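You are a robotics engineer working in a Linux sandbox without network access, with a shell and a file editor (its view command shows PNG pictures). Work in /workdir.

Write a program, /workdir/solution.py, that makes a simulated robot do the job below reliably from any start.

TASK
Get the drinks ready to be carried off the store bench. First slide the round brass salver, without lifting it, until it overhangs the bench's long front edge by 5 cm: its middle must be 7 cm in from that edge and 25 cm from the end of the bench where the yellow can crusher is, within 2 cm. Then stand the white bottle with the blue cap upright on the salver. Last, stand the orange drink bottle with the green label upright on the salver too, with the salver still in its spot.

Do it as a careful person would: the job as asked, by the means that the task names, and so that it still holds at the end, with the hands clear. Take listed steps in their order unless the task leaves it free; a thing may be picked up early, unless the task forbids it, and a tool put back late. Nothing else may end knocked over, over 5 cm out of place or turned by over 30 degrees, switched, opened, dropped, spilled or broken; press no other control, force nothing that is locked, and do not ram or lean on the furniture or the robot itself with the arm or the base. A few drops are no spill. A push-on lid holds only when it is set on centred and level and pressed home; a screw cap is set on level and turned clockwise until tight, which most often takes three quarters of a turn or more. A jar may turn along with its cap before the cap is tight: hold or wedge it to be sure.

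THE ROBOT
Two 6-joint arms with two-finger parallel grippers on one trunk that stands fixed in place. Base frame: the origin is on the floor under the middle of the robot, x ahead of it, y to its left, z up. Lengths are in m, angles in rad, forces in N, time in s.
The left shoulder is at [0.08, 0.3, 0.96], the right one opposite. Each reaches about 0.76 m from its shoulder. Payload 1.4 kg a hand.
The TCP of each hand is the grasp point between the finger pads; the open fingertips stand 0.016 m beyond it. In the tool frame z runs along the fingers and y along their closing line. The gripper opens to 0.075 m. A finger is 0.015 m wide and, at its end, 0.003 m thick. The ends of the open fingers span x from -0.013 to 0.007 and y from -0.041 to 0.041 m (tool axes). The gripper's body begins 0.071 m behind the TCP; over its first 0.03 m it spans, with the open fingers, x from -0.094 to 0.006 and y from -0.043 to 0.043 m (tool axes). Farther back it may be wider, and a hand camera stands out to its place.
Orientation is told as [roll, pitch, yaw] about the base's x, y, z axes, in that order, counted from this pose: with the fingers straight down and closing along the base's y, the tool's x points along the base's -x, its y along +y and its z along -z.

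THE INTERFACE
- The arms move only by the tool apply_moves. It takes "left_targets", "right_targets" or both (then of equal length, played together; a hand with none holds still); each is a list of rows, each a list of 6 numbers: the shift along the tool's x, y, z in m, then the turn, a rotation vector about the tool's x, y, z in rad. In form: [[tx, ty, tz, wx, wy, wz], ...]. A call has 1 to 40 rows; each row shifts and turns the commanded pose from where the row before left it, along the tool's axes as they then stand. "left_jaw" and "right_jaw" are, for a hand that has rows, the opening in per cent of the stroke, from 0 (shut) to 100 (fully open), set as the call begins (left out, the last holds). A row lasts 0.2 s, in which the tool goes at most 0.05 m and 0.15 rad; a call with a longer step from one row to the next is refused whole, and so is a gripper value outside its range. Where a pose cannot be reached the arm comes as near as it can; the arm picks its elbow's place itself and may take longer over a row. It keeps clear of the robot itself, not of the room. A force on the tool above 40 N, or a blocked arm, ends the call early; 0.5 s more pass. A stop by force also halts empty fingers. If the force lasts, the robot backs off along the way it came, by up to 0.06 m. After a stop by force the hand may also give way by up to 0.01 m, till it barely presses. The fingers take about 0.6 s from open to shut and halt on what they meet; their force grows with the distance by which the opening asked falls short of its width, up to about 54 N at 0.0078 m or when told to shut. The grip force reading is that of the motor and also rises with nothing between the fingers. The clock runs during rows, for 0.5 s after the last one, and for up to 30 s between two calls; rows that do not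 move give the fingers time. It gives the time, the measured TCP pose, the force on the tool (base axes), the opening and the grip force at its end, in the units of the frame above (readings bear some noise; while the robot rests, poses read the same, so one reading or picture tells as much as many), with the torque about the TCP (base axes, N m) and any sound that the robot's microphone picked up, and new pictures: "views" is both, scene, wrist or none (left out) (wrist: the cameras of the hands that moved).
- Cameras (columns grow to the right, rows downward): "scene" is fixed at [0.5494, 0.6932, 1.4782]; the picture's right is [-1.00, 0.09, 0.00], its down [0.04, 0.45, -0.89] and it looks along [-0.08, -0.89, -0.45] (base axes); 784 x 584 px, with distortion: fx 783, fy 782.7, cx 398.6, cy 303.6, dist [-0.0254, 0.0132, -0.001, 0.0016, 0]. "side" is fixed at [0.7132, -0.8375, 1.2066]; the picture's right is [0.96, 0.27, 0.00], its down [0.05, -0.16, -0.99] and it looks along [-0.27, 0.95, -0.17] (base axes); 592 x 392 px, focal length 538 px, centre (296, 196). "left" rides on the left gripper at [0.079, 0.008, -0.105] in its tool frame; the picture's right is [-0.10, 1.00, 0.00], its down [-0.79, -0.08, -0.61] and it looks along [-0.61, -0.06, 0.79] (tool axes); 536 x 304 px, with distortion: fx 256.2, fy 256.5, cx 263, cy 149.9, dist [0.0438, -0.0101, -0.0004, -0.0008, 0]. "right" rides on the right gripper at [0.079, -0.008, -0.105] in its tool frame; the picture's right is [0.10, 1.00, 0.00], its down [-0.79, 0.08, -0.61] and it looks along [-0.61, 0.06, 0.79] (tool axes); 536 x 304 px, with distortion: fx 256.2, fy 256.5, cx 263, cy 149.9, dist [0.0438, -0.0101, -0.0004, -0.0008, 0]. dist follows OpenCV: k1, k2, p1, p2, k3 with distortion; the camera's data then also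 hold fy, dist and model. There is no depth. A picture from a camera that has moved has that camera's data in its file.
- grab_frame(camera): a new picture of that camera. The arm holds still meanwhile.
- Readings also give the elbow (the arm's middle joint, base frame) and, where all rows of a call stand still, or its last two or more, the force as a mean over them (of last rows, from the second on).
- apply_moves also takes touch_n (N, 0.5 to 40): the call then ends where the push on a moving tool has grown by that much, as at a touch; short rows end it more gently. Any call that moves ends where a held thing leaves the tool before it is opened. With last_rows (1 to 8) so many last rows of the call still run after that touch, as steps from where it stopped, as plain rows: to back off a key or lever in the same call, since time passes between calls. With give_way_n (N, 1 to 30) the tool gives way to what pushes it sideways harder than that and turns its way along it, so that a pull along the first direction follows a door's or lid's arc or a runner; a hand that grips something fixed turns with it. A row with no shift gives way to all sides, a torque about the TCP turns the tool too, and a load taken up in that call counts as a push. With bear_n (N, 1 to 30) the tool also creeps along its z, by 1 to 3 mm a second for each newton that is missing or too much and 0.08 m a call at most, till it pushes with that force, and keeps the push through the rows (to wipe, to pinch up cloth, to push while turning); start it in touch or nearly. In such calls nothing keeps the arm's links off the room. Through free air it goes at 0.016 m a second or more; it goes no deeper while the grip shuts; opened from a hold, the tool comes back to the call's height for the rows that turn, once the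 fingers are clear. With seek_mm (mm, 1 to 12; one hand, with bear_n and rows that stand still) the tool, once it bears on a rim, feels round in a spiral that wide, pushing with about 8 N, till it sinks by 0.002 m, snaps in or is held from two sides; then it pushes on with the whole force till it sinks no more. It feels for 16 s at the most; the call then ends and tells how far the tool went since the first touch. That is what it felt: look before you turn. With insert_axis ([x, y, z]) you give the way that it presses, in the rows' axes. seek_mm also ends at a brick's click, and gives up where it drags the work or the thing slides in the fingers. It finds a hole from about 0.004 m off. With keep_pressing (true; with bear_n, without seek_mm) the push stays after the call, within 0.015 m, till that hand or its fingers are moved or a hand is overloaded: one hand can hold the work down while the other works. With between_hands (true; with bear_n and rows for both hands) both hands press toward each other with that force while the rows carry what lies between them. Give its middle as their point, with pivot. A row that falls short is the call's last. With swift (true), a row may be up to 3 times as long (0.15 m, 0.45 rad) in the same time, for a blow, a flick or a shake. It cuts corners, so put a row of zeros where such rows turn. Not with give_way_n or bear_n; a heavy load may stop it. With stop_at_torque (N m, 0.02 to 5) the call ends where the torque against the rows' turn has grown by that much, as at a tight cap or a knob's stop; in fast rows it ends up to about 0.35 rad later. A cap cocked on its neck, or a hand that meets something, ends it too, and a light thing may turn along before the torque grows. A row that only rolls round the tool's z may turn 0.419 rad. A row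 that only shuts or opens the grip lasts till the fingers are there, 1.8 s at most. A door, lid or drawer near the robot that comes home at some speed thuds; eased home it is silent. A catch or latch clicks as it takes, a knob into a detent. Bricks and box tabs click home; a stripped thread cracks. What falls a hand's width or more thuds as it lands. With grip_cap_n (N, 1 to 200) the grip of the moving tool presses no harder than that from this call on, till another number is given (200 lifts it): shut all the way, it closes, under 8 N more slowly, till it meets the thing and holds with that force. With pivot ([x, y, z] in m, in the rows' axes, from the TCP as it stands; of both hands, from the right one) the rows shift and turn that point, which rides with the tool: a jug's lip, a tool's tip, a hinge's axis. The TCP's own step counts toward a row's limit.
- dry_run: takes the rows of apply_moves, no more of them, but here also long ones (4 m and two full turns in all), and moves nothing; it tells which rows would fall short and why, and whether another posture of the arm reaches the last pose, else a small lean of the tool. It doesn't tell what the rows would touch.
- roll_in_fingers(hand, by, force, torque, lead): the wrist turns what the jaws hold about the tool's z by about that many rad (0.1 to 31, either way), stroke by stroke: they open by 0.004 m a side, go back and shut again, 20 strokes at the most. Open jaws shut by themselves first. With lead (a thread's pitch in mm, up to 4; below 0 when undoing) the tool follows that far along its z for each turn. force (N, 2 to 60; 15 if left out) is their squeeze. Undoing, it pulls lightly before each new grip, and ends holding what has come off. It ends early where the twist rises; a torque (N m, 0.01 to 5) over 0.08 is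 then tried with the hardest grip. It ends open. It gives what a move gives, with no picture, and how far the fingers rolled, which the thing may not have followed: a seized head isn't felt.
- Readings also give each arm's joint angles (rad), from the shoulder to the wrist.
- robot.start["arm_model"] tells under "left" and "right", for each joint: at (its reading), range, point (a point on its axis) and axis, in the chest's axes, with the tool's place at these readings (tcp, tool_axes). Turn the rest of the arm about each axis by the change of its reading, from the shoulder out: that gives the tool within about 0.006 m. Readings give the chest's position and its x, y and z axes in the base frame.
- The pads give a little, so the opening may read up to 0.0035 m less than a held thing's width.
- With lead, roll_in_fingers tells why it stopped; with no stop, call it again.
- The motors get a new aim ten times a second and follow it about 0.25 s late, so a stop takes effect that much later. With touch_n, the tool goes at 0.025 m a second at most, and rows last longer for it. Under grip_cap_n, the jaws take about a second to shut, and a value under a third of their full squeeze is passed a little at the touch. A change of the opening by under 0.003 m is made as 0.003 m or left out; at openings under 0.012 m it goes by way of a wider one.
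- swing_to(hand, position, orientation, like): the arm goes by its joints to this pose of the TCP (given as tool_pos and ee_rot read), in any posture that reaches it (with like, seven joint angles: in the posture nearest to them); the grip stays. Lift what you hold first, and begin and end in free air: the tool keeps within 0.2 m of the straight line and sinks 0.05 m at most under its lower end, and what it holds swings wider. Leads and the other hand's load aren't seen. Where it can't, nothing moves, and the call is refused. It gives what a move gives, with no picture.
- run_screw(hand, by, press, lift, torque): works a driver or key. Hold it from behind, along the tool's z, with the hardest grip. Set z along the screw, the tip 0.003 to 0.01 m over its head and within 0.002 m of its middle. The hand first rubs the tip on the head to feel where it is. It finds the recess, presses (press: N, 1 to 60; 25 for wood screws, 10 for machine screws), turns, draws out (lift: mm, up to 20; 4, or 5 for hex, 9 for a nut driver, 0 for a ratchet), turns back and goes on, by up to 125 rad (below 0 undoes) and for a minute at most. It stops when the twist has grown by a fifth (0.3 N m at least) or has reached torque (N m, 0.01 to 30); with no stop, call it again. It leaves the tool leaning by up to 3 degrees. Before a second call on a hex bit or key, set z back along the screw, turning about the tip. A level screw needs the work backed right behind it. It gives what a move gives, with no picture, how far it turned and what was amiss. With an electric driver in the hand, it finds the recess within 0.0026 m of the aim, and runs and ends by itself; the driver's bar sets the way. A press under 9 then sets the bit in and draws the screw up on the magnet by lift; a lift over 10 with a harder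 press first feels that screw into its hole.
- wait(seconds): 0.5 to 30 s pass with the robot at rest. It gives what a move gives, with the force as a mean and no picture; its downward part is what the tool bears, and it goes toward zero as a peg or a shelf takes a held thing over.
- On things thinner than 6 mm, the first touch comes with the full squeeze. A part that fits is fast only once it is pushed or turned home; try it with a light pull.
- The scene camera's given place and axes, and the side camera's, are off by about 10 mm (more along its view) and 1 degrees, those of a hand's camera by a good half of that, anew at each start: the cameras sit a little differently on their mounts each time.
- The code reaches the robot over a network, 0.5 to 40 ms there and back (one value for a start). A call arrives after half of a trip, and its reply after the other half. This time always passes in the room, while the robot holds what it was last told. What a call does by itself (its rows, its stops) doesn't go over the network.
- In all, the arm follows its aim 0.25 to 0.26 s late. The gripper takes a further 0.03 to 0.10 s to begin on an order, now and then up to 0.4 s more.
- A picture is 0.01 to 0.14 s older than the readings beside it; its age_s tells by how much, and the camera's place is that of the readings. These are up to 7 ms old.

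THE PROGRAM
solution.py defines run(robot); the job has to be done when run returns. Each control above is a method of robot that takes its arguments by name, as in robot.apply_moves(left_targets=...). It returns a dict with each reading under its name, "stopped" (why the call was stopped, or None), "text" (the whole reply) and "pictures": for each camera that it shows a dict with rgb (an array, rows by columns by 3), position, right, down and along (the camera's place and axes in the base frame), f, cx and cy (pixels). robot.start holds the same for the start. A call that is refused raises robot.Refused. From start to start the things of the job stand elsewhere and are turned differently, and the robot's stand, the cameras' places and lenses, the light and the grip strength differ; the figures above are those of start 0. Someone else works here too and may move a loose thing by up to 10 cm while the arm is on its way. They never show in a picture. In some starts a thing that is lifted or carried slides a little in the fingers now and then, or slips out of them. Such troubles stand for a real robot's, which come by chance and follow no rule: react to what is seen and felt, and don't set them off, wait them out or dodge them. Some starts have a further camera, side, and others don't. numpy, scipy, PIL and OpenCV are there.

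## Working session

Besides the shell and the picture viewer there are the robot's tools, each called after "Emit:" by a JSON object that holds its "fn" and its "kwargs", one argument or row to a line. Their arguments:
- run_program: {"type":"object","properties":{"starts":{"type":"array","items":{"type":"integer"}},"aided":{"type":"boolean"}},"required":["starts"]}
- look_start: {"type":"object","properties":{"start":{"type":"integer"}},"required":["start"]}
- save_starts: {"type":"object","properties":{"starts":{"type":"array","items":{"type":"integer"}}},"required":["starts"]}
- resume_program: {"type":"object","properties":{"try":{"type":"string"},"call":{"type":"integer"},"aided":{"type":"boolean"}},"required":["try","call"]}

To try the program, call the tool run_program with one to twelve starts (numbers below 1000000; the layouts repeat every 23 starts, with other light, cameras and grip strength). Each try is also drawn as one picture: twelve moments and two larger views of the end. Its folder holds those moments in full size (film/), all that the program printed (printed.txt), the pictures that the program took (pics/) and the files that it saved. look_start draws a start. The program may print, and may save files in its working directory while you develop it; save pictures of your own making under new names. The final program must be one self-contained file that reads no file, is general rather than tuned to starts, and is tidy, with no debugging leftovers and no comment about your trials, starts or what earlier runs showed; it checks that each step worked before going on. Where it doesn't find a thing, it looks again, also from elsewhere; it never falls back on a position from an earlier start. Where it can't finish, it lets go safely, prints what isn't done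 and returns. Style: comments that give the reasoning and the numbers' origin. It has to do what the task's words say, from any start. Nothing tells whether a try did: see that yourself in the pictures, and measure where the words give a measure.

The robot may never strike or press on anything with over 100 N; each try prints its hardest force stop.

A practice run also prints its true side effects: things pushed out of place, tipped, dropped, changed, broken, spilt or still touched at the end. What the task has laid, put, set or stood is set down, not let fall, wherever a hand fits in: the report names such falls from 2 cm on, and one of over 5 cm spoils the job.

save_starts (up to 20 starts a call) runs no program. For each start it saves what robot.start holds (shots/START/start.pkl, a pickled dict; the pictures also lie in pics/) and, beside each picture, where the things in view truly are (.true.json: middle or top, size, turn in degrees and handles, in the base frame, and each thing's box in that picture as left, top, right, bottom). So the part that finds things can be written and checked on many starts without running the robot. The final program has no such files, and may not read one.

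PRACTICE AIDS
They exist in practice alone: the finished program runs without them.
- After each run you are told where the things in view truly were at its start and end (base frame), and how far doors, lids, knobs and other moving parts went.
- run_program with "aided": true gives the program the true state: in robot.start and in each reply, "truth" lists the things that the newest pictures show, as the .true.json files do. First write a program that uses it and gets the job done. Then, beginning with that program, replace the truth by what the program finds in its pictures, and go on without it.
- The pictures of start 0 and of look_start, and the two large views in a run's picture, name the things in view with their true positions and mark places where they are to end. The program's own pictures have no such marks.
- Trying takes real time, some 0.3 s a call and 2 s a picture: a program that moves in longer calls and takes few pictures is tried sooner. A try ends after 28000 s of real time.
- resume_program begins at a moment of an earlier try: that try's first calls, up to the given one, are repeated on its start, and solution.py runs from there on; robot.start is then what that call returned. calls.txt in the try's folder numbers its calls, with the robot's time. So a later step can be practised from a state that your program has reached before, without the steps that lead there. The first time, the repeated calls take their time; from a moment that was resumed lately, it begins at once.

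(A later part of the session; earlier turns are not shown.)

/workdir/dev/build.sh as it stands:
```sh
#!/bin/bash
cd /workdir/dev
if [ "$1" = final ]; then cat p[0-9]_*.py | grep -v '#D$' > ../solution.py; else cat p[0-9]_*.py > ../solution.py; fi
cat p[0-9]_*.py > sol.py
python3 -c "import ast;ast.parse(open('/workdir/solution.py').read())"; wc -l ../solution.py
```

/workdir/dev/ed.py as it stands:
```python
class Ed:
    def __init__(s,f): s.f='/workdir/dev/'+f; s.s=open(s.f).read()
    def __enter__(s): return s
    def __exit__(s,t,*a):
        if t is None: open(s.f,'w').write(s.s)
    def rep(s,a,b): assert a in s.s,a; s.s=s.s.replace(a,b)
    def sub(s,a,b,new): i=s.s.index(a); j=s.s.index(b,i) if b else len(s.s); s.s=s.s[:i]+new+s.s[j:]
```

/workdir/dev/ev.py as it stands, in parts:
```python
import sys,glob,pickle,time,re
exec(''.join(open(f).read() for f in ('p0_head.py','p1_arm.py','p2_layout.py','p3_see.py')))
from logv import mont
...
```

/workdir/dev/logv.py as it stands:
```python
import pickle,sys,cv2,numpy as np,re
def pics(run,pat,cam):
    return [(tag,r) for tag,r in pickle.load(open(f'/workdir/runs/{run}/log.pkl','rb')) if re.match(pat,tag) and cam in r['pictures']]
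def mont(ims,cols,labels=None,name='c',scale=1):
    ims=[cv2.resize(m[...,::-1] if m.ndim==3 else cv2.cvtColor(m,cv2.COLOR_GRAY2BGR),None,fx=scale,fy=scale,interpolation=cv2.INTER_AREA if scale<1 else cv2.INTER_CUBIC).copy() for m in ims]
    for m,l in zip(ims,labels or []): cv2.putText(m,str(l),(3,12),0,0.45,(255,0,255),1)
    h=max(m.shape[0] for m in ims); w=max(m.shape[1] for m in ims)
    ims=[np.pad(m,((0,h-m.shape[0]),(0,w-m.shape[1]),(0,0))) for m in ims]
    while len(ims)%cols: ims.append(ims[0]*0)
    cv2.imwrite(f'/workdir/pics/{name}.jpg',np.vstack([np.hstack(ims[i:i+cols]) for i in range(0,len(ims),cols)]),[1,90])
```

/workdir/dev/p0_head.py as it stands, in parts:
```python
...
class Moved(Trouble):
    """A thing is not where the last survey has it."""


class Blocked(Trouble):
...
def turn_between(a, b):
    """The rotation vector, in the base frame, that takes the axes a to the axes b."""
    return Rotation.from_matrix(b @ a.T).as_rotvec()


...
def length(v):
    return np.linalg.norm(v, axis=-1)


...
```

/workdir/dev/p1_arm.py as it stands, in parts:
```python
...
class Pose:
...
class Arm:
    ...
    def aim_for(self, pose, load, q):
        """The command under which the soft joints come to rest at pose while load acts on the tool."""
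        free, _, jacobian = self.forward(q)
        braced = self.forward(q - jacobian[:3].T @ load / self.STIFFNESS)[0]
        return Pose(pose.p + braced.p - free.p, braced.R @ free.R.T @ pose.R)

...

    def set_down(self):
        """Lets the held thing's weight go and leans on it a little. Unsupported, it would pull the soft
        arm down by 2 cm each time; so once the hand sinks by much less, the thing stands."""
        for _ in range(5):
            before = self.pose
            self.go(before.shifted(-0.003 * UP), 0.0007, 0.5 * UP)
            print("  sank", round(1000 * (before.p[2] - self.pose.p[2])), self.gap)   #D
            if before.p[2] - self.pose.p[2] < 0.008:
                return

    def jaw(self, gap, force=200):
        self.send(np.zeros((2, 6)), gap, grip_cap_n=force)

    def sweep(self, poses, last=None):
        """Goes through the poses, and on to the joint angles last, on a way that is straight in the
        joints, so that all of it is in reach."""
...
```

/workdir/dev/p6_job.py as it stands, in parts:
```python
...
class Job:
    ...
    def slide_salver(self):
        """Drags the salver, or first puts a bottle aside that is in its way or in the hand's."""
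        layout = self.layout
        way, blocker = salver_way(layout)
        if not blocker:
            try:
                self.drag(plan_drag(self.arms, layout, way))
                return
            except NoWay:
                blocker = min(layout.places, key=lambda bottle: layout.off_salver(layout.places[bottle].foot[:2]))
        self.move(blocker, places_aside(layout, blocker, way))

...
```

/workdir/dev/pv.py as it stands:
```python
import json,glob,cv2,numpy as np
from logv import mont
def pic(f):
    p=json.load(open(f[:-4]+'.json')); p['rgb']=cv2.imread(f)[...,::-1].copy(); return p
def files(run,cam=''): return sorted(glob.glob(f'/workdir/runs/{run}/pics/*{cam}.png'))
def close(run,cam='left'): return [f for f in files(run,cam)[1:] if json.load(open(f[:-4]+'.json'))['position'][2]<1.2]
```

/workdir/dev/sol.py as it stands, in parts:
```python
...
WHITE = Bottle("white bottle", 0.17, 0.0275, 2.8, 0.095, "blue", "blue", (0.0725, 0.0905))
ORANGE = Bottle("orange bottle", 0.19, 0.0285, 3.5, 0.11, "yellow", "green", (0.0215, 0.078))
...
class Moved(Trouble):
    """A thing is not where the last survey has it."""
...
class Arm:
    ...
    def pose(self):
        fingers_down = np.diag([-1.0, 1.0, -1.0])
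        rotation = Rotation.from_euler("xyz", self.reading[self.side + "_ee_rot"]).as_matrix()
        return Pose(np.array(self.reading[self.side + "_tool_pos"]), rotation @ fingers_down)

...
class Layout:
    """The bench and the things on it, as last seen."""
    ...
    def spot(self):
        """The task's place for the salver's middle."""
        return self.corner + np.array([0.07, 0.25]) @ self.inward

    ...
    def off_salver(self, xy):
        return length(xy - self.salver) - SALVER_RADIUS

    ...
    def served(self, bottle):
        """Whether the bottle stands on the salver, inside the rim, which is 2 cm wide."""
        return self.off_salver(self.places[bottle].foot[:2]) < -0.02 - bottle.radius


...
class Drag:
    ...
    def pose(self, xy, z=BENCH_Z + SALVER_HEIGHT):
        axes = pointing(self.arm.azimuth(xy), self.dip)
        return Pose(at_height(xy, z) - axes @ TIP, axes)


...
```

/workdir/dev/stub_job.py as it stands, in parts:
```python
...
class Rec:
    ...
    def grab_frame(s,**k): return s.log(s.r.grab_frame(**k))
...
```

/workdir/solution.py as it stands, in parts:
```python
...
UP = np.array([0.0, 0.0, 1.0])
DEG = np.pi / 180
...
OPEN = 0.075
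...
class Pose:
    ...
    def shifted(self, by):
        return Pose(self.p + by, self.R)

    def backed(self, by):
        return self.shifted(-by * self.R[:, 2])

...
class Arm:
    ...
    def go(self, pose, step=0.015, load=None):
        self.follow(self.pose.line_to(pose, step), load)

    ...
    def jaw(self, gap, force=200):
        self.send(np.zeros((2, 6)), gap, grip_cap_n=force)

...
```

Emit:
{"fn": "run_program", "kwargs": {
  "starts": [45,46,47,48,49,50,51,52,53,54,55,56]
}}

```text
start 45: the program ran to its end; ended at 132 s after 115 calls; force stops 0; side effects: none; picture: runs/018_start45/film.png
truly, at the start (base frame, m): brass salver middle [0.458, -0.084, 0.909], turned 1.0 degrees; ayran bottle middle [0.514, 0.219, 0.985], turned 21.0 degrees; guava drink bottle middle [0.67, 0.121, 0.995], turned -51.0 degrees
truly, at the end (base frame, m): brass salver middle [0.416, 0.051, 0.909], turned 3.0 degrees; store bench top [0.62, -0.75, 0.9], turned 90.0 degrees; ayran bottle middle [0.426, 0.006, 1.003], turned -8.0 degrees; guava drink bottle middle [0.421, 0.099, 1.013], turned -95.0 degrees
truly, parts that move: can crusher lever turns from 0 (shut) to 88 (open) degrees: -0 at the start, -0 to -0 on the way, -0 at the end

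start 46: the program ran to its end; ended at 142 s after 121 calls; force stops 0; side effects: none; picture: runs/018_start46/film.png
truly, at the start (base frame, m): brass salver middle [0.514, -0.256, 0.909], turned 177.0 degrees; ayran bottle middle [0.515, 0.15, 0.985], turned -146.0 degrees; guava drink bottle middle [0.741, 0.045, 0.995], turned 37.0 degrees
truly, at the end (base frame, m): brass salver middle [0.459, -0.054, 0.909], turned -174.0 degrees; store bench top [0.67, -0.85, 0.9], turned 90.0 degrees; ayran bottle middle [0.462, -0.101, 1.003], turned -180.0 degrees; guava drink bottle middle [0.458, -0.002, 1.013], turned 21.0 degrees
truly, parts that move: can crusher lever turns from 0 (shut) to 88 (open) degrees: -0 at the start, -0 to -0 on the way, -0 at the end

start 47: the program ran to its end; ended at 165 s after 144 calls; force stops 0; side effects: none; picture: runs/018_start47/film.png
truly, at the start (base frame, m): brass salver middle [0.51, -0.145, 0.909], turned -92.0 degrees; ayran bottle middle [0.441, 0.244, 0.985], turned -121.0 degrees; guava drink bottle middle [0.677, 0.144, 0.995], turned 73.0 degrees
truly, at the end (base frame, m): brass salver middle [0.46, 0.047, 0.909], turned -86.0 degrees; store bench top [0.67, -0.75, 0.9], turned 90.0 degrees; ayran bottle middle [0.468, 0.007, 1.003], turned -148.0 degrees; guava drink bottle middle [0.453, 0.095, 1.013], turned 28.0 degrees
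truly, parts that move: can crusher lever turns from 0 (shut) to 88 (open) degrees: -0 at the start, -0 to -0 on the way, -0 at the end
orange,  row 3 (left hand): the held thing left the tool.

start 48: the program ran to its end; ended at 161 s after 132 calls; force stops 0; side effects: none; picture: runs/018_start48/film.png
truly, at the start (base frame, m): brass salver middle [0.503, 0.053, 0.909], turned 174.0 degrees; ayran bottle middle [0.471, 0.28, 0.985], turned 125.0 degrees; guava drink bottle middle [0.775, 0.263, 0.995], turned 73.0 degrees; store bench door 2 middle [0.433, -0.44, 0.483], turned to 0.0 degrees (shut 0.0, open 88.0)
truly, at the end (base frame, m): brass salver middle [0.465, 0.099, 0.909], turned 176.0 degrees; store bench top [0.67, -0.7, 0.9], turned 90.0 degrees; ayran bottle middle [0.473, 0.053, 1.003], turned 96.0 degrees; guava drink bottle middle [0.465, 0.15, 1.013], turned 54.0 degrees
truly, parts that move: store bench door 2 turns from 0 (shut) to 88 (open) degrees: 0 at the start, 0 to 0 on the way, 0 at the end; can crusher lever turns from 0 (shut) to 88 (open) degrees: -0 at the start, -0 to -0 on the way, -0 at the end

start 49: the program ran to its end; ended at 133 s after 114 calls; force stops 0; side effects: none; picture: runs/018_start49/film.png
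truly, at the start (base frame, m): brass salver middle [0.518, -0.157, 0.909], turned 76.0 degrees; ayran bottle middle [0.506, 0.213, 0.985], turned 123.0 degrees; guava drink bottle middle [0.659, 0.185, 0.995], turned -114.0 degrees
truly, at the end (base frame, m): brass salver middle [0.459, 0.001, 0.909], turned 82.0 degrees; store bench top [0.67, -0.8, 0.9], turned 90.0 degrees; ayran bottle middle [0.459, -0.049, 1.003], turned 93.0 degrees; guava drink bottle middle [0.457, 0.055, 1.013], turned -135.0 degrees
truly, parts that move: can crusher lever turns from 0 (shut) to 88 (open) degrees: -0 at the start, -0 to -0 on the way, -0 at the end

start 50: the program ran to its end; ended at 170 s after 146 calls; force stops 0; side effects: none; picture: runs/018_start50/film.png
truly, at the start (base frame, m): brass salver middle [0.558, -0.136, 0.909], turned 11.0 degrees; ayran bottle middle [0.53, 0.216, 0.985], turned 6.0 degrees; guava drink bottle middle [0.736, 0.077, 0.995], turned -9.0 degrees
truly, at the end (base frame, m): brass salver middle [0.512, 0.002, 0.909], turned 11.0 degrees; store bench top [0.72, -0.8, 0.9], turned 90.0 degrees; ayran bottle middle [0.519, -0.044, 1.003], turned -21.0 degrees; guava drink bottle middle [0.508, 0.048, 1.013], turned -20.0 degrees
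truly, parts that move: can crusher lever turns from 0 (shut) to 88 (open) degrees: -0 at the start, -0 to -0 on the way, -0 at the end
white, the white bottle has slid in the fingers.

start 51: the program ran to its end; ended at 197 s after 160 calls; force stops 0; side effects: none; picture: runs/018_start51/film.png
truly, at the start (base frame, m): brass salver middle [0.55, -0.083, 0.909], turned 90.0 degrees; ayran bottle middle [0.564, 0.215, 0.985], turned 92.0 degrees; guava drink bottle middle [0.693, 0.233, 0.995], turned 170.0 degrees
truly, at the end (base frame, m): brass salver middle [0.512, 0.055, 0.909], turned 86.0 degrees; ayran bottle middle [0.517, 0.008, 1.003], turned 71.0 degrees; guava drink bottle middle [0.513, 0.109, 1.013], turned 154.0 degrees
truly, parts that move: can crusher lever turns from 0 (shut) to 88 (open) degrees: -0 at the start, -0 to -0 on the way, -0 at the end
white,  row 6 (left hand): the held thing left the tool.
orange,  row 3 (left hand): the held thing left the tool.

start 52: the program ran to its end; ended at 187 s after 151 calls; force stops 0; side effects: none; picture: runs/018_start52/film.png
truly, at the start (base frame, m): brass salver middle [0.491, -0.14, 0.909], turned -96.0 degrees; ayran bottle middle [0.502, 0.213, 0.985], turned -162.0 degrees; guava drink bottle middle [0.654, 0.074, 0.995], turned 113.0 degrees
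truly, at the end (base frame, m): brass salver middle [0.464, 0.0, 0.909], turned -95.0 degrees; store bench top [0.67, -0.8, 0.9], turned 90.0 degrees; ayran bottle middle [0.466, -0.039, 1.003], turned 169.0 degrees; guava drink bottle middle [0.452, 0.05, 1.013], turned 72.0 degrees
truly, parts that move: can crusher lever turns from 0 (shut) to 88 (open) degrees: -0 at the start, -0 to -0 on the way, -0 at the end
While sliding the salver to its spot, the salver is not where it should be.

start 53: the program ran to its end; ended at 134 s after 115 calls; force stops 0; side effects: none; picture: runs/018_start53/film.png
truly, at the start (base frame, m): brass salver middle [0.5, -0.112, 0.909], turned -83.0 degrees; ayran bottle middle [0.537, 0.264, 0.985], turned -154.0 degrees; guava drink bottle middle [0.704, 0.148, 0.995], turned -93.0 degrees
truly, at the end (base frame, m): brass salver middle [0.465, 0.045, 0.909], turned -80.0 degrees; store bench top [0.67, -0.75, 0.9], turned 90.0 degrees; ayran bottle middle [0.471, 0.005, 1.003], turned 175.0 degrees; guava drink bottle middle [0.463, 0.1, 1.013], turned -135.0 degrees
truly, parts that move: can crusher lever turns from 0 (shut) to 88 (open) degrees: -0 at the start, -0 to -0 on the way, -0 at the end

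start 54: the program ran to its end; ended at 136 s after 120 calls; force stops 0; side effects: none; picture: runs/018_start54/film.png
truly, at the start (base frame, m): brass salver middle [0.464, -0.154, 0.909], turned -94.0 degrees; ayran bottle middle [0.593, 0.193, 0.985], turned -16.0 degrees; guava drink bottle middle [0.618, 0.275, 0.995], turned 1.0 degrees
truly, at the end (base frame, m): brass salver middle [0.413, 0.053, 0.909], turned -82.0 degrees; store bench top [0.62, -0.75, 0.9], turned 90.0 degrees; ayran bottle middle [0.413, 0.005, 1.003], turned -76.0 degrees; guava drink bottle middle [0.413, 0.097, 1.013], turned -63.0 degrees
truly, parts that move: can crusher lever turns from 0 (shut) to 88 (open) degrees: -0 at the start, -0 to -0 on the way, -0 at the end

start 55: the program ran to its end; ended at 138 s after 122 calls; force stops 0; side effects: none; picture: runs/018_start55/film.png
truly, at the start (base frame, m): brass salver middle [0.524, -0.181, 0.909], turned 10.0 degrees; ayran bottle middle [0.585, 0.205, 0.985], turned -102.0 degrees; guava drink bottle middle [0.675, 0.144, 0.995], turned 155.0 degrees
truly, at the end (base frame, m): brass salver middle [0.466, -0.005, 0.909], turned 11.0 degrees; store bench top [0.67, -0.8, 0.9], turned 90.0 degrees; ayran bottle middle [0.466, -0.05, 1.003], turned -136.0 degrees; guava drink bottle middle [0.463, 0.051, 1.013], turned 138.0 degrees
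truly, parts that move: can crusher lever turns from 0 (shut) to 88 (open) degrees: -0 at the start, -0 to -0 on the way, -0 at the end

start 56: the program ran to its end; ended at 159 s after 136 calls; force stops 0; side effects: none; picture: runs/018_start56/film.png
truly, at the start (base frame, m): brass salver middle [0.493, -0.032, 0.909], turned 92.0 degrees; ayran bottle middle [0.459, 0.233, 0.985], turned -80.0 degrees; guava drink bottle middle [0.685, 0.263, 0.995], turned 164.0 degrees
truly, at the end (base frame, m): brass salver middle [0.464, 0.049, 0.909], turned 92.0 degrees; ayran bottle middle [0.477, 0.007, 1.003], turned -107.0 degrees; guava drink bottle middle [0.467, 0.105, 1.013], turned 110.0 degrees
truly, parts that move: can crusher lever turns from 0 (shut) to 88 (open) degrees: -0 at the start, -0 to -0 on the way, -0 at the end
```

```bash
cd /workdir/dev && python3 sumr.py 018
```

```text
45 (46,-130) R65d (4,3) L24W.. g52 Z-1 z9 Z-3 z8 z-1 s1 (5,5) L24O.. g57 Z-3 z-13 z-2 Z3 z3 z4 s2 (3,-0)
46 (52,-202) R65d (-4,-2) L24W.. g53 Z-1 z3 Z2 z5 z4 s1 (-4,-2) L-8On.. g26 Z-9 z-15 Z0 z-4 Z3 z3 z-4 s5 (-4,-3)
47 (50,-194) R60d (-2,-2) L24W.. g52 Z1 z2 Z-4 z5 z2 s1 (-2,-2) L24O.. g58 <slip: gap 0.0245 here 0 safe 0 of 17> s0 !! (-2,-2) L24O.. g58 Z-3 z-7 Z4 z0 z5 s3 (-1,-3)
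48 (42,-50) L60d (0,7) L70d (3,-2) L24W.. g53 Z-0 z10 z-2 s1 (3,-2) L13O.. g57 Z-15 z-7 z-5 Z3 z2 z-1 s2 (3,-4)
49 (56,-153) R60d (-4,0) L24W.. g53 Z0 z4 Z-2 z8 z1 s1 (-4,0) L24O.. g57 Z-12 z5 z2 Z3 z2 z-1 s3 (-3,1)
50 (47,-134) R60d (0,1) L24W... g53 Z-1 h16 <slip: gap 0.0527 here 0 safe 0 of 19> s7 !! (-0,2) L24W.. g53 Z-0 z8 Z0 z3 z4 s1 (-1,2) L13O... g58 Z-7 z3 z-1 Z2 z1 z-1 s7 (-1,1)
51 (43,-137) R60d (1,5) L24W.. g53 <slip: gap 0.0263 here 0 safe 0 of 17> s0 !! (1,4) L24W.. g52 Z1 z5 z7 s1 (1,4) L18O.. g57 <slip: gap 0.0224 here 0 safe 0 of 17> s0 !! (2,4) L24O.. g57 Z-3 z-9 z0 Z-3 z1 z-1 s2 (3,3)
52 (28,-138) R65d !! (29,-115) R65d (15,-9) R60d (-0,0) L24W.. g53 Z0 z-0 Z1 z6 z5 s2 (-0,1) L24O.. g58 Z-8 z8 h2 Z-1 z-0 z4 s2 (1,0)
53 (37,-160) R60d (2,-4) L24W.. g53 Z-1 z6 Z2 z3 z4 s2 (3,-3) L18O.. g57 Z-5 z-8 z-3 Z-4 z5 z2 s1 (2,-4)
54 (54,-209) R60d (0,-0) L24W.. g53 Z0 z1 Z-4 z6 z-2 s2 (-0,-1) L24O.. g57 Z-6 z1 h3 z1 h3 Z2 h3 z4 h8 z-1 h8 s1 (1,3)
55 (61,-180) R60d (3,-6) L24W.. g54 Z2 z6 Z1 z6 z2 s2 (3,-6) L24O.. g58 Z-8 z-2 z2 Z5 z2 z-4 s4 (3,-5)
56 (31,-82) R60d (9,-3) L65d (2,-1) L24W... g52 Z0 z4 z5 s3 (3,0) L24O... g59 Z-2 z-7 z-3 Z2 z4 z1 s4 (3,0)
```

```bash
cd /workdir/dev && cat > p7_hook.py <<'E'
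STATE = {"bias": np.array([0.02, -0.03]), "A": 1, "B": 1, "n": 0, "job": None}
_spot = Layout.spot.fget
Layout.spot = property(lambda self: _spot(self) + STATE["bias"])
_glance, _survey, _slide = Job.glance, Job.survey, slide_between
def glance(self, busy, tolerance=0.012, carried=None):
    if carried is WHITE and STATE["A"]:
        STATE["A"] = 0
        raise Moved("FAKE A")
    _glance(self, busy, tolerance, carried)
def survey(self):
    _survey(self); STATE["job"] = self
    if self.layout.served(ORANGE): STATE["bias"] = np.zeros(2)
    elif self.layout.served(WHITE): STATE["bias"] = np.array([0.025, 0.0])
def slide_between(a, b):
    if "orange" in STATE["job"].undone[0] and STATE["B"]:
        STATE["n"] += 1
        arm = STATE["job"].arms[1]
        if STATE["job"].layout.off_salver(arm.pose.p[:2]) < 0.025:
            STATE["B"] = 0
            return 0.02
    return _slide(a, b)
Job.glance, Job.survey = glance, survey
E
./build.sh
```

```text
1288 ../solution.py
```

Emit:
{"fn": "run_program", "kwargs": {
  "starts": [45,46,49,51]
}}

```text
start 45: the program ran to its end; ended at 652 s after 482 calls; force stops 0; side effects: guava tipped; picture: runs/019_start45/film.png
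truly, at the start (base frame, m): brass salver middle [0.458, -0.084, 0.909], turned 1.0 degrees; ayran bottle middle [0.514, 0.219, 0.985], turned 21.0 degrees; guava drink bottle middle [0.67, 0.121, 0.995], turned -51.0 degrees
truly, at the end (base frame, m): brass salver middle [0.428, 0.048, 0.909], turned -16.0 degrees; store bench top [0.62, -0.75, 0.9], turned 90.0 degrees; ayran bottle middle [0.422, 0.007, 1.003], turned -29.0 degrees; guava drink bottle middle [0.67, 0.129, 0.929], turned -82.0 degrees
truly, parts that move: can crusher lever turns from 0 (shut) to 88 (open) degrees: -0 at the start, -0 to -0 on the way, -0 at the end
white, FAKE A.
orange, the orange bottle has slid in the fingers.
orange, the orange bottle's cap is not where it should be.
orange, the orange bottle's cap is not where it should be.
orange, the orange bottle's cap is not where it should be.
orange, the orange bottle's cap is not where it should be.
orange, the orange bottle's cap is not where it should be.
orange, the orange bottle's cap is not where it should be.
orange, the orange bottle's cap is not where it should be.
orange, the orange bottle's cap is not where it should be.
orange, the orange bottle's cap is not where it should be.
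orange, the orange bottle's cap is not where it should be.
orange, the orange bottle's cap is not where it should be.
orange, the orange bottle's cap is not where it should be.
orange, the orange bottle's cap is not where it should be.
orange, the orange bottle's cap is not where it should be.
orange, the orange bottle's cap is not where it should be.
orange, the orange bottle's cap is not where it should be.
orange, the orange bottle's cap is not where it should be.
orange, the orange bottle's cap is not where it should be.
Not done: standing the orange.

start 46: the program ran to its end; ended at 469 s after 382 calls; force stops 0; side effects: none; picture: runs/019_start46/film.png
truly, at the start (base frame, m): brass salver middle [0.514, -0.256, 0.909], turned 177.0 degrees; ayran bottle middle [0.515, 0.15, 0.985], turned -146.0 degrees; guava drink bottle middle [0.741, 0.045, 0.995], turned 37.0 degrees
truly, at the end (base frame, m): brass salver middle [0.473, -0.051, 0.909], turned 169.0 degrees; store bench top [0.67, -0.85, 0.9], turned 90.0 degrees; ayran bottle middle [0.478, -0.1, 1.003], turned 177.0 degrees; guava drink bottle middle [0.475, 0.002, 1.013], turned 21.0 degrees
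truly, parts that move: can crusher lever turns from 0 (shut) to 88 (open) degrees: -0 at the start, -0 to -0 on the way, -0 at the end
white,  row 4 (left hand): the held thing left the tool.
white,  row 6 (left hand): the held thing left the tool.
white, FAKE A.
orange, the orange bottle has slid in the fingers.
white, the right arm was stopped in row 3 (right hand): the held thing left the tool.

start 49: the program ran to its end; ended at 781 s after 648 calls; force stops 0; side effects: none; picture: runs/019_start49/film.png
truly, at the start (base frame, m): brass salver middle [0.518, -0.157, 0.909], turned 76.0 degrees; ayran bottle middle [0.506, 0.213, 0.985], turned 123.0 degrees; guava drink bottle middle [0.659, 0.185, 0.995], turned -114.0 degrees
truly, at the end (base frame, m): brass salver middle [0.473, -0.002, 0.909], turned 67.0 degrees; store bench top [0.67, -0.8, 0.9], turned 90.0 degrees; ayran bottle middle [0.472, -0.048, 1.003], turned 90.0 degrees; guava drink bottle middle [0.476, 0.051, 1.013], turned -47.0 degrees
truly, parts that move: can crusher lever turns from 0 (shut) to 88 (open) degrees: -0 at the start, -0 to -0 on the way, -0 at the end
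white, FAKE A.
orange, the orange bottle has slid in the fingers.

start 51: the program ran to its end; ended at 435 s after 348 calls; force stops 0; side effects: none; picture: runs/019_start51/film.png
truly, at the start (base frame, m): brass salver middle [0.55, -0.083, 0.909], turned 90.0 degrees; ayran bottle middle [0.564, 0.215, 0.985], turned 92.0 degrees; guava drink bottle middle [0.693, 0.233, 0.995], turned 170.0 degrees
truly, at the end (base frame, m): brass salver middle [0.516, 0.051, 0.909], turned 64.0 degrees; ayran bottle middle [0.534, -0.003, 1.003], turned 53.0 degrees; guava drink bottle middle [0.515, 0.101, 1.013], turned 149.0 degrees
truly, parts that move: can crusher lever turns from 0 (shut) to 88 (open) degrees: -0 at the start, -0 to -0 on the way, -0 at the end
white, FAKE A.
orange, the orange bottle has slid in the fingers.
```

```bash
cd /workdir/dev && mv p7_hook.py hook7.py && ./build.sh && python3 sumr.py 019
```

```text
1266 ../solution.py
45 (26,-101) R65d (6,3) L24W.. g52 Z2 z7 Z3 z3 z4 <slip: gap 0.0517 here 18 safe 0 of 19> s26 s6 !! (6,2) L24W.. g53 Z0 z2 Z-2 z3 z5 s1 (5,2) L70d (-13,-14) L70d (-10,-0) L24O.. g58 Z-5 z-3 z0 Z4 z-5 <slip: gap 0.0575 here 9 safe 7 of 18> s34 s0 !! (-11,-0) L24O !! (-9,2) L24O !! (-9,0) L24O !! (-9,1) L24O !! (-9,1) L24O !! (-10,1) L24O !! (-10,1) L24O !! (-11,-2) L24O !! (-11,-2) L24O !! (-11,-3) L24O !! (-11,-2) L24O !! (-10,0) L24O !! (-10,1) L24O !! (-9,0) L24O !! (-10,1) L24O !! (-11,1) L24O !! (-10,1) L24O !! (-9,1) L24O !! (-9,2)
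46 (31,-172) R65d (1,-1) L24W.. g53 Z-2 h15 <slip: gap 0.0222 here 4 safe 4 of 21> s0 !! (0,-2) L24W.. g53 <slip: gap 0.0238 here 0 safe 0 of 17> s0 !! (0,-1) L24W.. g53 Z1 z11 z3 <slip: gap 0.0534 here 16 safe 0 of 17> s24 s5 !! (0,-2) L24W.. g54 Z-1 z8 Z1 z3 z1 s1 (1,-1) L65d (-8,-6) L-8On.. g25 Z-12 z-7 Z0 z-3 Z1 z2 <slip: gap 0.0254 here 11 safe 8 of 19> s48 s3 !! (-8,-6) L24O.. g58 Z-7 z4 z-2 s8 (-8,-6) R24W.. g54 Z-1 z6 z2 s1 (17,-7) R70d (10,-0) R24W.. g53 <slip: gap 0.0296 here 0 safe 0 of 13> s0 !! (10,0) R24W.. g53 Z1 z4 Z-0 z3 z2 s1 (10,1)
49 (36,-122) R60d (-1,4) L24W.. g53 Z0 z12 Z-2 z-2 z4 <slip: gap 0.0526 here 20 safe 0 of 21> s26 s2 !! (-1,4) L24W.. g53 Z0 z5 Z2 z-2 z6 s1 (-2,4) L65d (-3,-10) L24O.. g58 Z-7 z-2 z-1 Z2 z4 <slip: gap 0.0576 here 10 safe 7 of 17> s34 s4 !! (-1,-9) L24O.. g56 Z2 z6 z-2 s2 (-2,-11) L24O.. g55 Z-5 z7 z7 s3 (23,-10) L24O.. g57 Z1 z6 z-1 s4 (-2,-10) L24O.. g56 Z-1 z6 z10 s2 (24,-9) L24O.. g57 Z1 z2 z2 s5 (-3,-10) L24O.. g57 Z-1 z4 z-2 s5 (22,-11) L24O.. g57 Z1 z11 z2 s2 (-2,-10) L24O.. g57 Z1 z1 z12 s1 (23,-8) L24O.. g57 Z-2 z8 z-1 s6 (-3,-11) L24O.. g57 Z-1 z4 z10 s1 (22,-11) L24O.. g58 Z-2 z4 z1 s4 (-3,-10) R24W.. g55 Z0 z1 z6 s5 (22,-11) R60d (11,-2) R24W.. g54 Z2 z6 Z0 z7 z-1 s2 (10,-3)
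51 (19,-104) R60d (7,-9) L60d (-4,7) L60d (5,-5) L24W.. g53 Z0 z0 Z-0 z7 z7 <slip: gap 0.0534 here 18 safe 0 of 19> s23 s1 !! (5,-4) L24W... g52 Z-1 z1 Z-0 h3 z14 h4 z-1 h3 s1 (3,-4) L65d (-7,-2) L18O.. g57 Z-2 z-9 Z1 z2 <slip: gap 0.0569 here 8 safe 6 of 16> s40 s6 !! (-6,-1) L24O.. g56 Z-5 z6 z-1 s1 (-6,-4) R24W.. g52 Z3 z5 z-1 s8 s0 (19,-4) R60d (8,-3) R24W.. g52 Z-1 z11 Z-2 z4 z-0 s1 (8,-2)
```

```bash
cd /workdir/dev && grep -n "STEP standing the orange" ../runs/019_start45/log.txt | head -3; awk '/STEP standing the orange/{n++} n>=1&&n<=3' ../runs/019_start45/log.txt | grep -v shares | cut -c1-170; grep -n "" ../runs/019_start45/calls.txt | sed -n 205,240p | cut -c1-110
```

```text
100:STEP standing the orange bottle on the salver 208
130:STEP standing the orange bottle on the salver 254
142:STEP standing the orange bottle on the salver 278
STEP standing the orange bottle on the salver 208
  plan cost 2.3 left dip 24 h 0.11 [0. 0.] [0.667 0.12  0.537 0.112 0.423 0.097]
  glance 0 1.61/1.61; 4 0.67/0.59; 1 1.45/1.45;
  glance 5 1.61/1.61; 4 0.67/0.60; 1 1.44/1.44;
  cap [ 4. -5. 18.] 1.00
    band 0.00 -16
  cap [-4.  3. -2.] 0.97
    band 0.48 5
    miss [6. 1. 3.]
    band 0.57 2
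    miss [2. 2. 1.]
  gap 0.0575
    hang ref
  leg 0.930 [ 1. -1. -5.] 0.0575
    hang 0 0.92 0.13
   end [ 1.  1. -3.] 0.0575
    hang 1 0.81 0.18
   end [-1.  0.  0.] 0.0575
    hang 0 0.81 0.19
  leg 0.938 [ 0. -0.  4.] 0.0575
    hang 0 0.86 0.20
   end [-1.  3. -5.] 0.0575
  slip: gap 0.0575 here 9 safe 7 of 18
  sank 34 0.0575
  sank 0 0.0575
While standing the orange bottle on the salver, the orange bottle has slid in the fingers.
SURVEY salver [0.429 0.036] off [-11.  -0.] corner [0.347 0.287] plate [0.36  0.297]
   white bottle [ 0.42  -0.001  0.918] 1.2
   orange bottle [0.639 0.121 0.9  ] 0.97
STEP standing the orange bottle on the salver 254
  plan cost 3.7 left dip 24 h 0.11 [0. 0.] [0.639 0.121 0.524 0.174 0.429 0.086]
  glance 0 1.61/1.61; 4 0.63/0.63; 19 0.42/0.36;
  glance 0 1.61/1.61; 4 0.63/0.63; 15 0.37/0.36;
  cap [-58.  -8. -12.] 0.64
    band 0.00 -16
  cap [ 6. 15.  0.] 0.18
While standing the orange bottle on the salver, the orange bottle's cap is not where it should be.
SURVEY salver [0.441 0.028] off [-9.  2.] corner [0.361 0.278] plate [0.36  0.296]
   white bottle [ 0.428 -0.013  0.918] 0.93
   orange bottle [0.647 0.117 0.9  ] 0.97
STEP standing the orange bottle on the salver 278
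  plan cost 2.7 left dip 24 h 0.11 [0. 0.] [0.647 0.117 0.535 0.105 0.442 0.078]
  glance 5 1.61/1.61; 6 0.64/0.60; 10 0.44/0.27;
  glance 5 1.61/1.61; 6 0.65/0.60; 30 0.41/0.21;
  cap [-15. -28. -35.] 0.67
    band 0.00 -16
  cap [  5. -16. -36.] 0.52
While standing the orange bottle on the salver, the orange bottle's cap is not where it should be.
SURVEY salver [0.443 0.029] off [-9.  0.] corner [0.363 0.28 ] plate [0.36  0.297]
   white bottle [ 0.43  -0.012  0.918] 1.01
   orange bottle [0.648 0.122 0.9  ] 1.02
205:205 267.4 s apply_moves
206:206 268.3 s apply_moves
207:207 269.0 s apply_moves
208:208 269.1 s grab_frame
209:209 270.2 s apply_moves
210:210 272.1 s apply_moves
211:211 277.7 s apply_moves
212:212 277.7 s grab_frame
213:213 277.8 s grab_frame
214:214 277.9 s grab_frame
215:215 285.3 s apply_moves
216:216 285.4 s grab_frame
217:217 285.5 s grab_frame
218:218 287.1 s apply_moves
219:219 287.1 s grab_frame
220:220 287.2 s grab_frame
221:221 287.4 s grab_frame
222:222 290.6 s apply_moves
223:223 291.4 s apply_moves
224:224 291.4 s grab_frame
225:225 292.5 s apply_moves
226:226 294.5 s apply_moves
227:227 300.2 s apply_moves
228:228 300.2 s grab_frame
229:229 300.3 s grab_frame
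230:230 300.4 s grab_frame
231:231 307.3 s apply_moves
232:232 307.3 s grab_frame
233:233 307.4 s grab_frame
234:234 309.3 s apply_moves
235:235 309.3 s grab_frame
236:236 309.4 s grab_frame
237:237 309.5 s grab_frame
238:238 310.6 s apply_moves
239:239 312.6 s apply_moves
240:240 317.4 s apply_moves
```

```bash
cd /workdir/dev && sed -n 172,200p ../runs/019_start45/calls.txt | tr '\n' ';'; python3 - <<'E'
from pv import *
import os
fs=[f for f in files('019_start45') if 158<=int(os.path.basename(f)[:3])<=215]
print([os.path.basename(f) for f in fs])
sel=[f for f in fs if 'scene' in f][:1]+[f for f in fs if 180<=int(os.path.basename(f)[:3])<=208]
ims=[]
for f in sel:
    im=pic(f)['rgb']
    if 'scene' in f: im=cv2.resize(im,None,fx=.52,fy=.52,interpolation=cv2.INTER_AREA)
    ims.append(im)
mont(ims,3,[os.path.basename(f) for f in sel])
E
```

```text
172 229.4 s apply_moves;173 230.6 s apply_moves;174 231.6 s apply_moves;175 231.6 s grab_frame;176 233.0 s apply_moves;177 233.0 s grab_frame;178 233.8 s apply_moves;179 233.8 s grab_frame;180 234.6 s apply_moves;181 235.3 s apply_moves;182 236.1 s apply_moves;183 236.1 s grab_frame;184 237.5 s apply_moves;185 237.5 s grab_frame;186 238.5 s apply_moves;187 240.0 s apply_moves;188 241.0 s apply_moves;189 242.5 s apply_moves;190 244.1 s apply_moves;191 245.6 s apply_moves;192 246.8 s apply_moves;193 248.7 s apply_moves;194 253.9 s apply_moves;195 253.9 s grab_frame;196 254.0 s grab_frame;197 254.1 s grab_frame;198 262.7 s apply_moves;199 262.7 s grab_frame;200 262.8 s grab_frame;['158_scene.png', '159_right.png', '162_scene.png', '163_right.png', '166_scene.png', '167_right.png', '175_scene.png', '176_left.png', '177_right.png', '179_scene.png', '180_right.png', '182_scene.png', '183_right.png', '184_left.png', '187_left.png',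 '189_left.png', '192_left.png', '198_left.png', '200_left.png', '202_left.png', '206_left.png', '208_left.png']
```

View /workdir/pics/c.jpg

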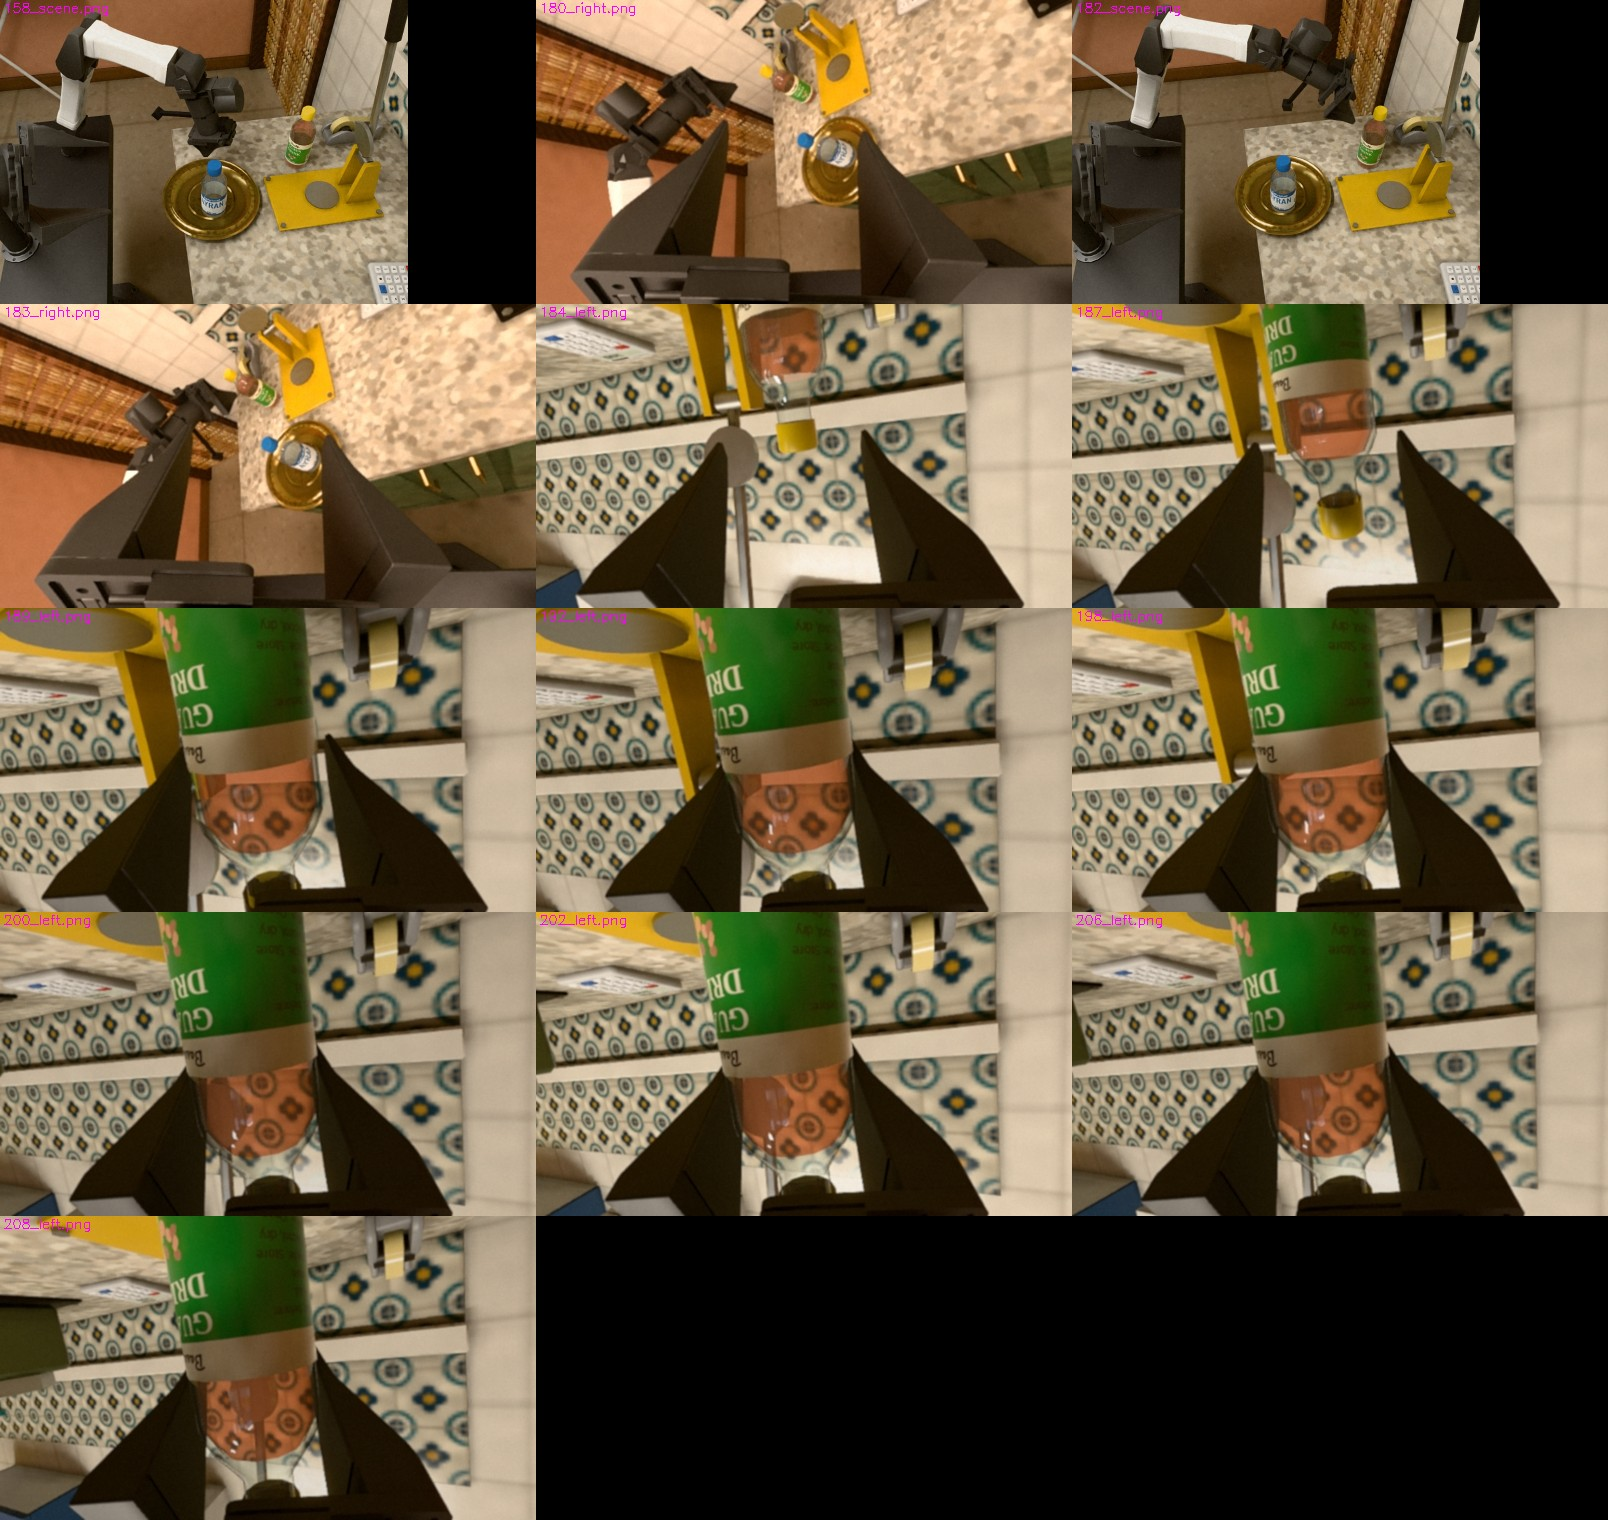

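```bash
cd /workdir/dev && ls ../runs/019_start45/film; python3 - <<'E'
from pv import *
import os
fs=[f for f in files('019_start45') if 209<=int(os.path.basename(f)[:3])<=230]
print([os.path.basename(f) for f in fs])
sel=fs[:3]+[f for f in fs[3:] if 'left' in f][:1]
ims=[]
for f in sel:
    im=pic(f)['rgb']
    if 'scene' in f: im=im[170:474,248:784]
    ims.append(im)
mont(ims,2,[os.path.basename(f) for f in sel])
E
```

```text
00_0s.png
01_109s.png
02_254s.png
03_309s.png
04_396s.png
05_462s.png
06_507s.png
07_551s.png
08_597s.png
09_615s.png
10_637s.png
11_652s.png
['219_scene.png', '220_left.png', '221_right.png', '223_scene.png', '224_right.png', '226_scene.png', '227_right.png', '228_left.png']
```

View /workdir/pics/c.jpg

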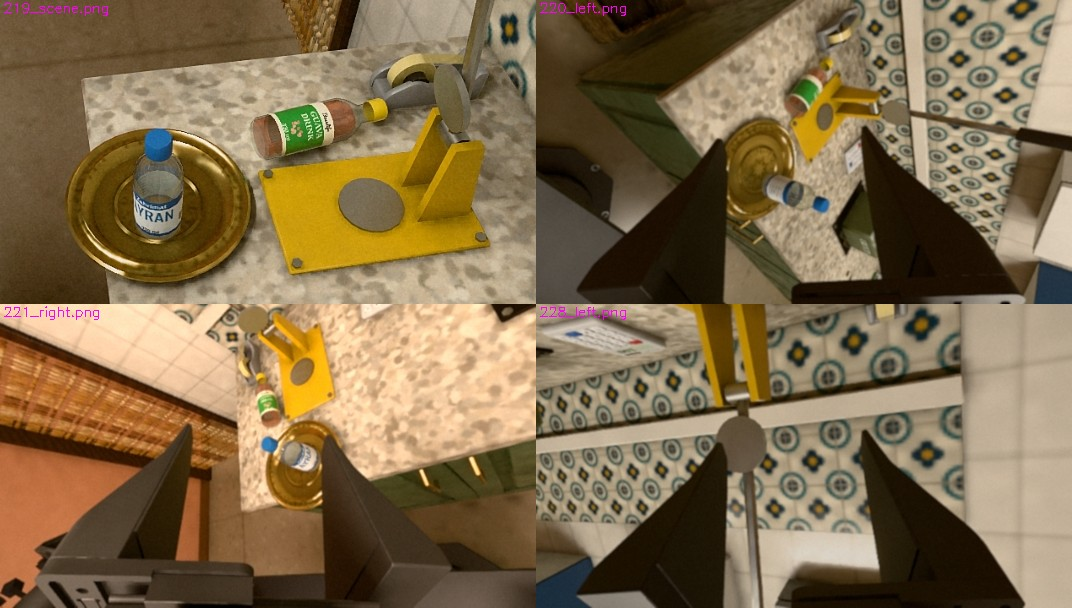

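```bash
cd /workdir/dev && cat p[0-9]_*.py > ../solution.py && cat >> ../solution.py <<'E'
def run(robot):
    np.set_printoptions(precision=3, suppress=True, linewidth=200)
    arm=Arm(robot,"left")
    def rep(n):
        z=arm.pose.R[:,2]; print(n,arm.pose.p,'dip %.1f roll %.1f'%(np.arcsin(-z[2])/DEG,np.arcsin(arm.pose.R[2,1])/DEG),arm.gap,arm.reading['left_force']); robot.grab_frame(camera='scene')
    arm.load=-3.5*UP
    rep('before')
    for k in range(2):
        arm.go(arm.pose.shifted(-0.003 * UP), 0.0007, 0.5 * UP); rep('down')
    arm.load=np.zeros(3); arm.jaw(OPEN); rep('open')
    arm.go(arm.pose.backed(0.08), 0.012); rep('back')
E
```

```text
(no output)
```

Emit:
{"fn": "resume_program", "kwargs": {
  "try": "019_start45",
  "call": 189
}}

```text
start 45: the program ran to its end; ended at 249 s after 9 calls; force stops 0; side effects: guava tipped; picture: runs/020_start45/film.png
truly, at the start (base frame, m): brass salver middle [0.458, -0.084, 0.909], turned 1.0 degrees; ayran bottle middle [0.514, 0.219, 0.985], turned 21.0 degrees; guava drink bottle middle [0.67, 0.121, 0.995], turned -51.0 degrees
truly, at the end (base frame, m): brass salver middle [0.428, 0.048, 0.909], turned -16.0 degrees; ayran bottle middle [0.422, 0.007, 1.003], turned -29.0 degrees; guava drink bottle middle [0.661, 0.183, 0.929], turned -80.0 degrees; can crusher lever middle [0.732, 0.0, 1.248], turned to -0.0 degrees (shut 0.0, open 88.0); tape dispenser middle [0.85, 0.19, 0.936], turned -180.0 degrees
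truly, parts that move: can crusher lever turns from 0 (shut) to 88 (open) degrees: -0 at the start, -0 to -0 on the way, -0 at the end
before [0.565 0.112 1.07 ] dip 22.5 roll 0.0 0.0575 [0.9, -0.8, -0.3]
down [0.559 0.114 1.036] dip 27.7 roll 0.0 0.0575 [-2.4, -0.2, -4.4]
down [0.559 0.114 1.036] dip 27.7 roll 0.0 0.0575 [0.0, -1.0, -2.0]
open [0.57  0.114 1.053] dip 23.1 roll 0.2 0.0751 [0.0, 0.6, -2.4]
back [0.506 0.136 1.1  ] dip 20.1 roll 0.2 0.0751 [3.8, -1.5, 2.9]
```

```bash
cd /workdir/dev && ./build.sh && python3 - <<'E'
from pv import *
import os
sel=files('020_start45','scene')[-5:]
mont([pic(f)['rgb'][120:400,380:680] for f in sel],5,[os.path.basename(f) for f in sel],scale=1.1)
E
```

```text
1266 ../solution.py
```

View /workdir/pics/c.jpg

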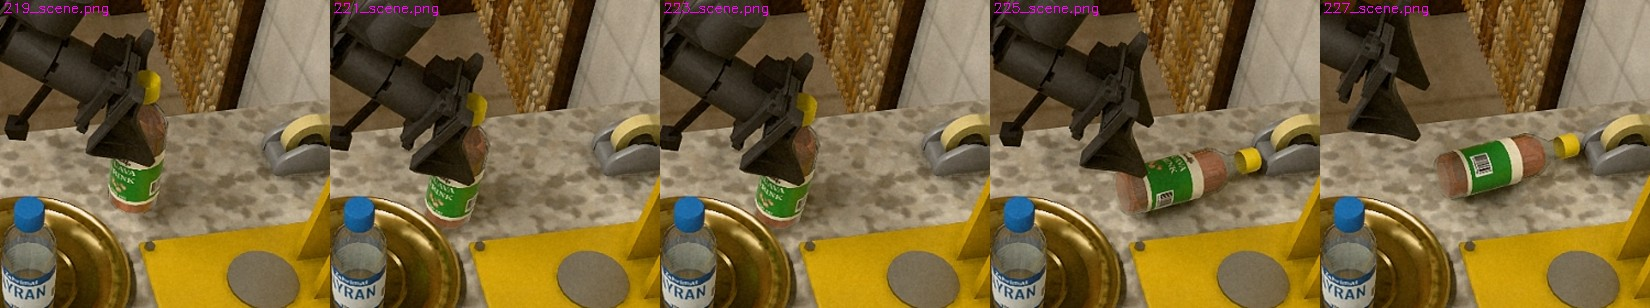

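```bash
cd /workdir/dev && python3 - <<'E'
from ed import Ed
with Ed('p1_arm.py') as e:
    e.sub('    def set_down(self):','    def jaw(','''    def set_down(self):
        """Lets the held thing's weight go and leans on it a little. As far as the soft arm sinks by that,
        it still bears the weight, and does the same again. Once it hardly sinks, the thing stands."""
        axes = self.pose.R
        give = (self.pose.p - self.aim_for(self.pose, UP, self.q).p)[2]   # m for each N
        for _ in range(6):
            aim = Pose(self.pose.p - 0.003 * UP, axes)
            self.go(aim, 0.0007, 0.5 * UP)
            sunk = aim.p[2] - self.pose.p[2]
            print("  sank", round(1000 * sunk + 3), self.gap, "give %.1f" % (1000 * give), "z %.3f" % self.pose.p[2], "tilt %.1f" % (length(turn_between(axes, self.pose.R)) / DEG))   #D
            if sunk < 0.005:
                return
            self.load = self.load - sunk / give * UP

''')
with Ed('p0_head.py') as e:
    e.rep('''    """A thing is not where the last survey has it."""
''','''    """A thing is not where the last survey has it."""
    cost = 3
''')
with Ed('p6_job.py') as e:
    e.rep('''            except NoWay:
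                blocker = min(layout.places, key=lambda bottle: layout.off_salver(layout.places[bottle].foot[:2]))
''','''            except NoWay:   # of two bottles on the salver, the one that goes on last comes off
                blocker = min(ORANGE, WHITE, key=lambda b: max(layout.off_salver(layout.places[b].foot[:2]), 0))
''')
E
./build.sh
for b in white orange; do grep -H "^   $b bottle" ../runs/01[2-9]*/log.txt | awk '{print $NF, $1}' | sort -n | awk '!s[$2]++' | head -8 | tr '\n' ' ' | sed 's#../runs/##g; s#/log.txt:##g'; echo; done
```

```text
1271 ../solution.py
0.11 017_start41 0.56 015_start23 0.75 013_start14 0.88 019_start45 0.98 019_start49 1.02 013_start0 1.03 018_start45 1.08 014_start0 
0.89 019_start45 1.17 018_start48 1.2 016_start27 1.23 015_start27 1.25 016_start26 1.29 019_start49 1.36 012_start8 1.42 015_start8 
```

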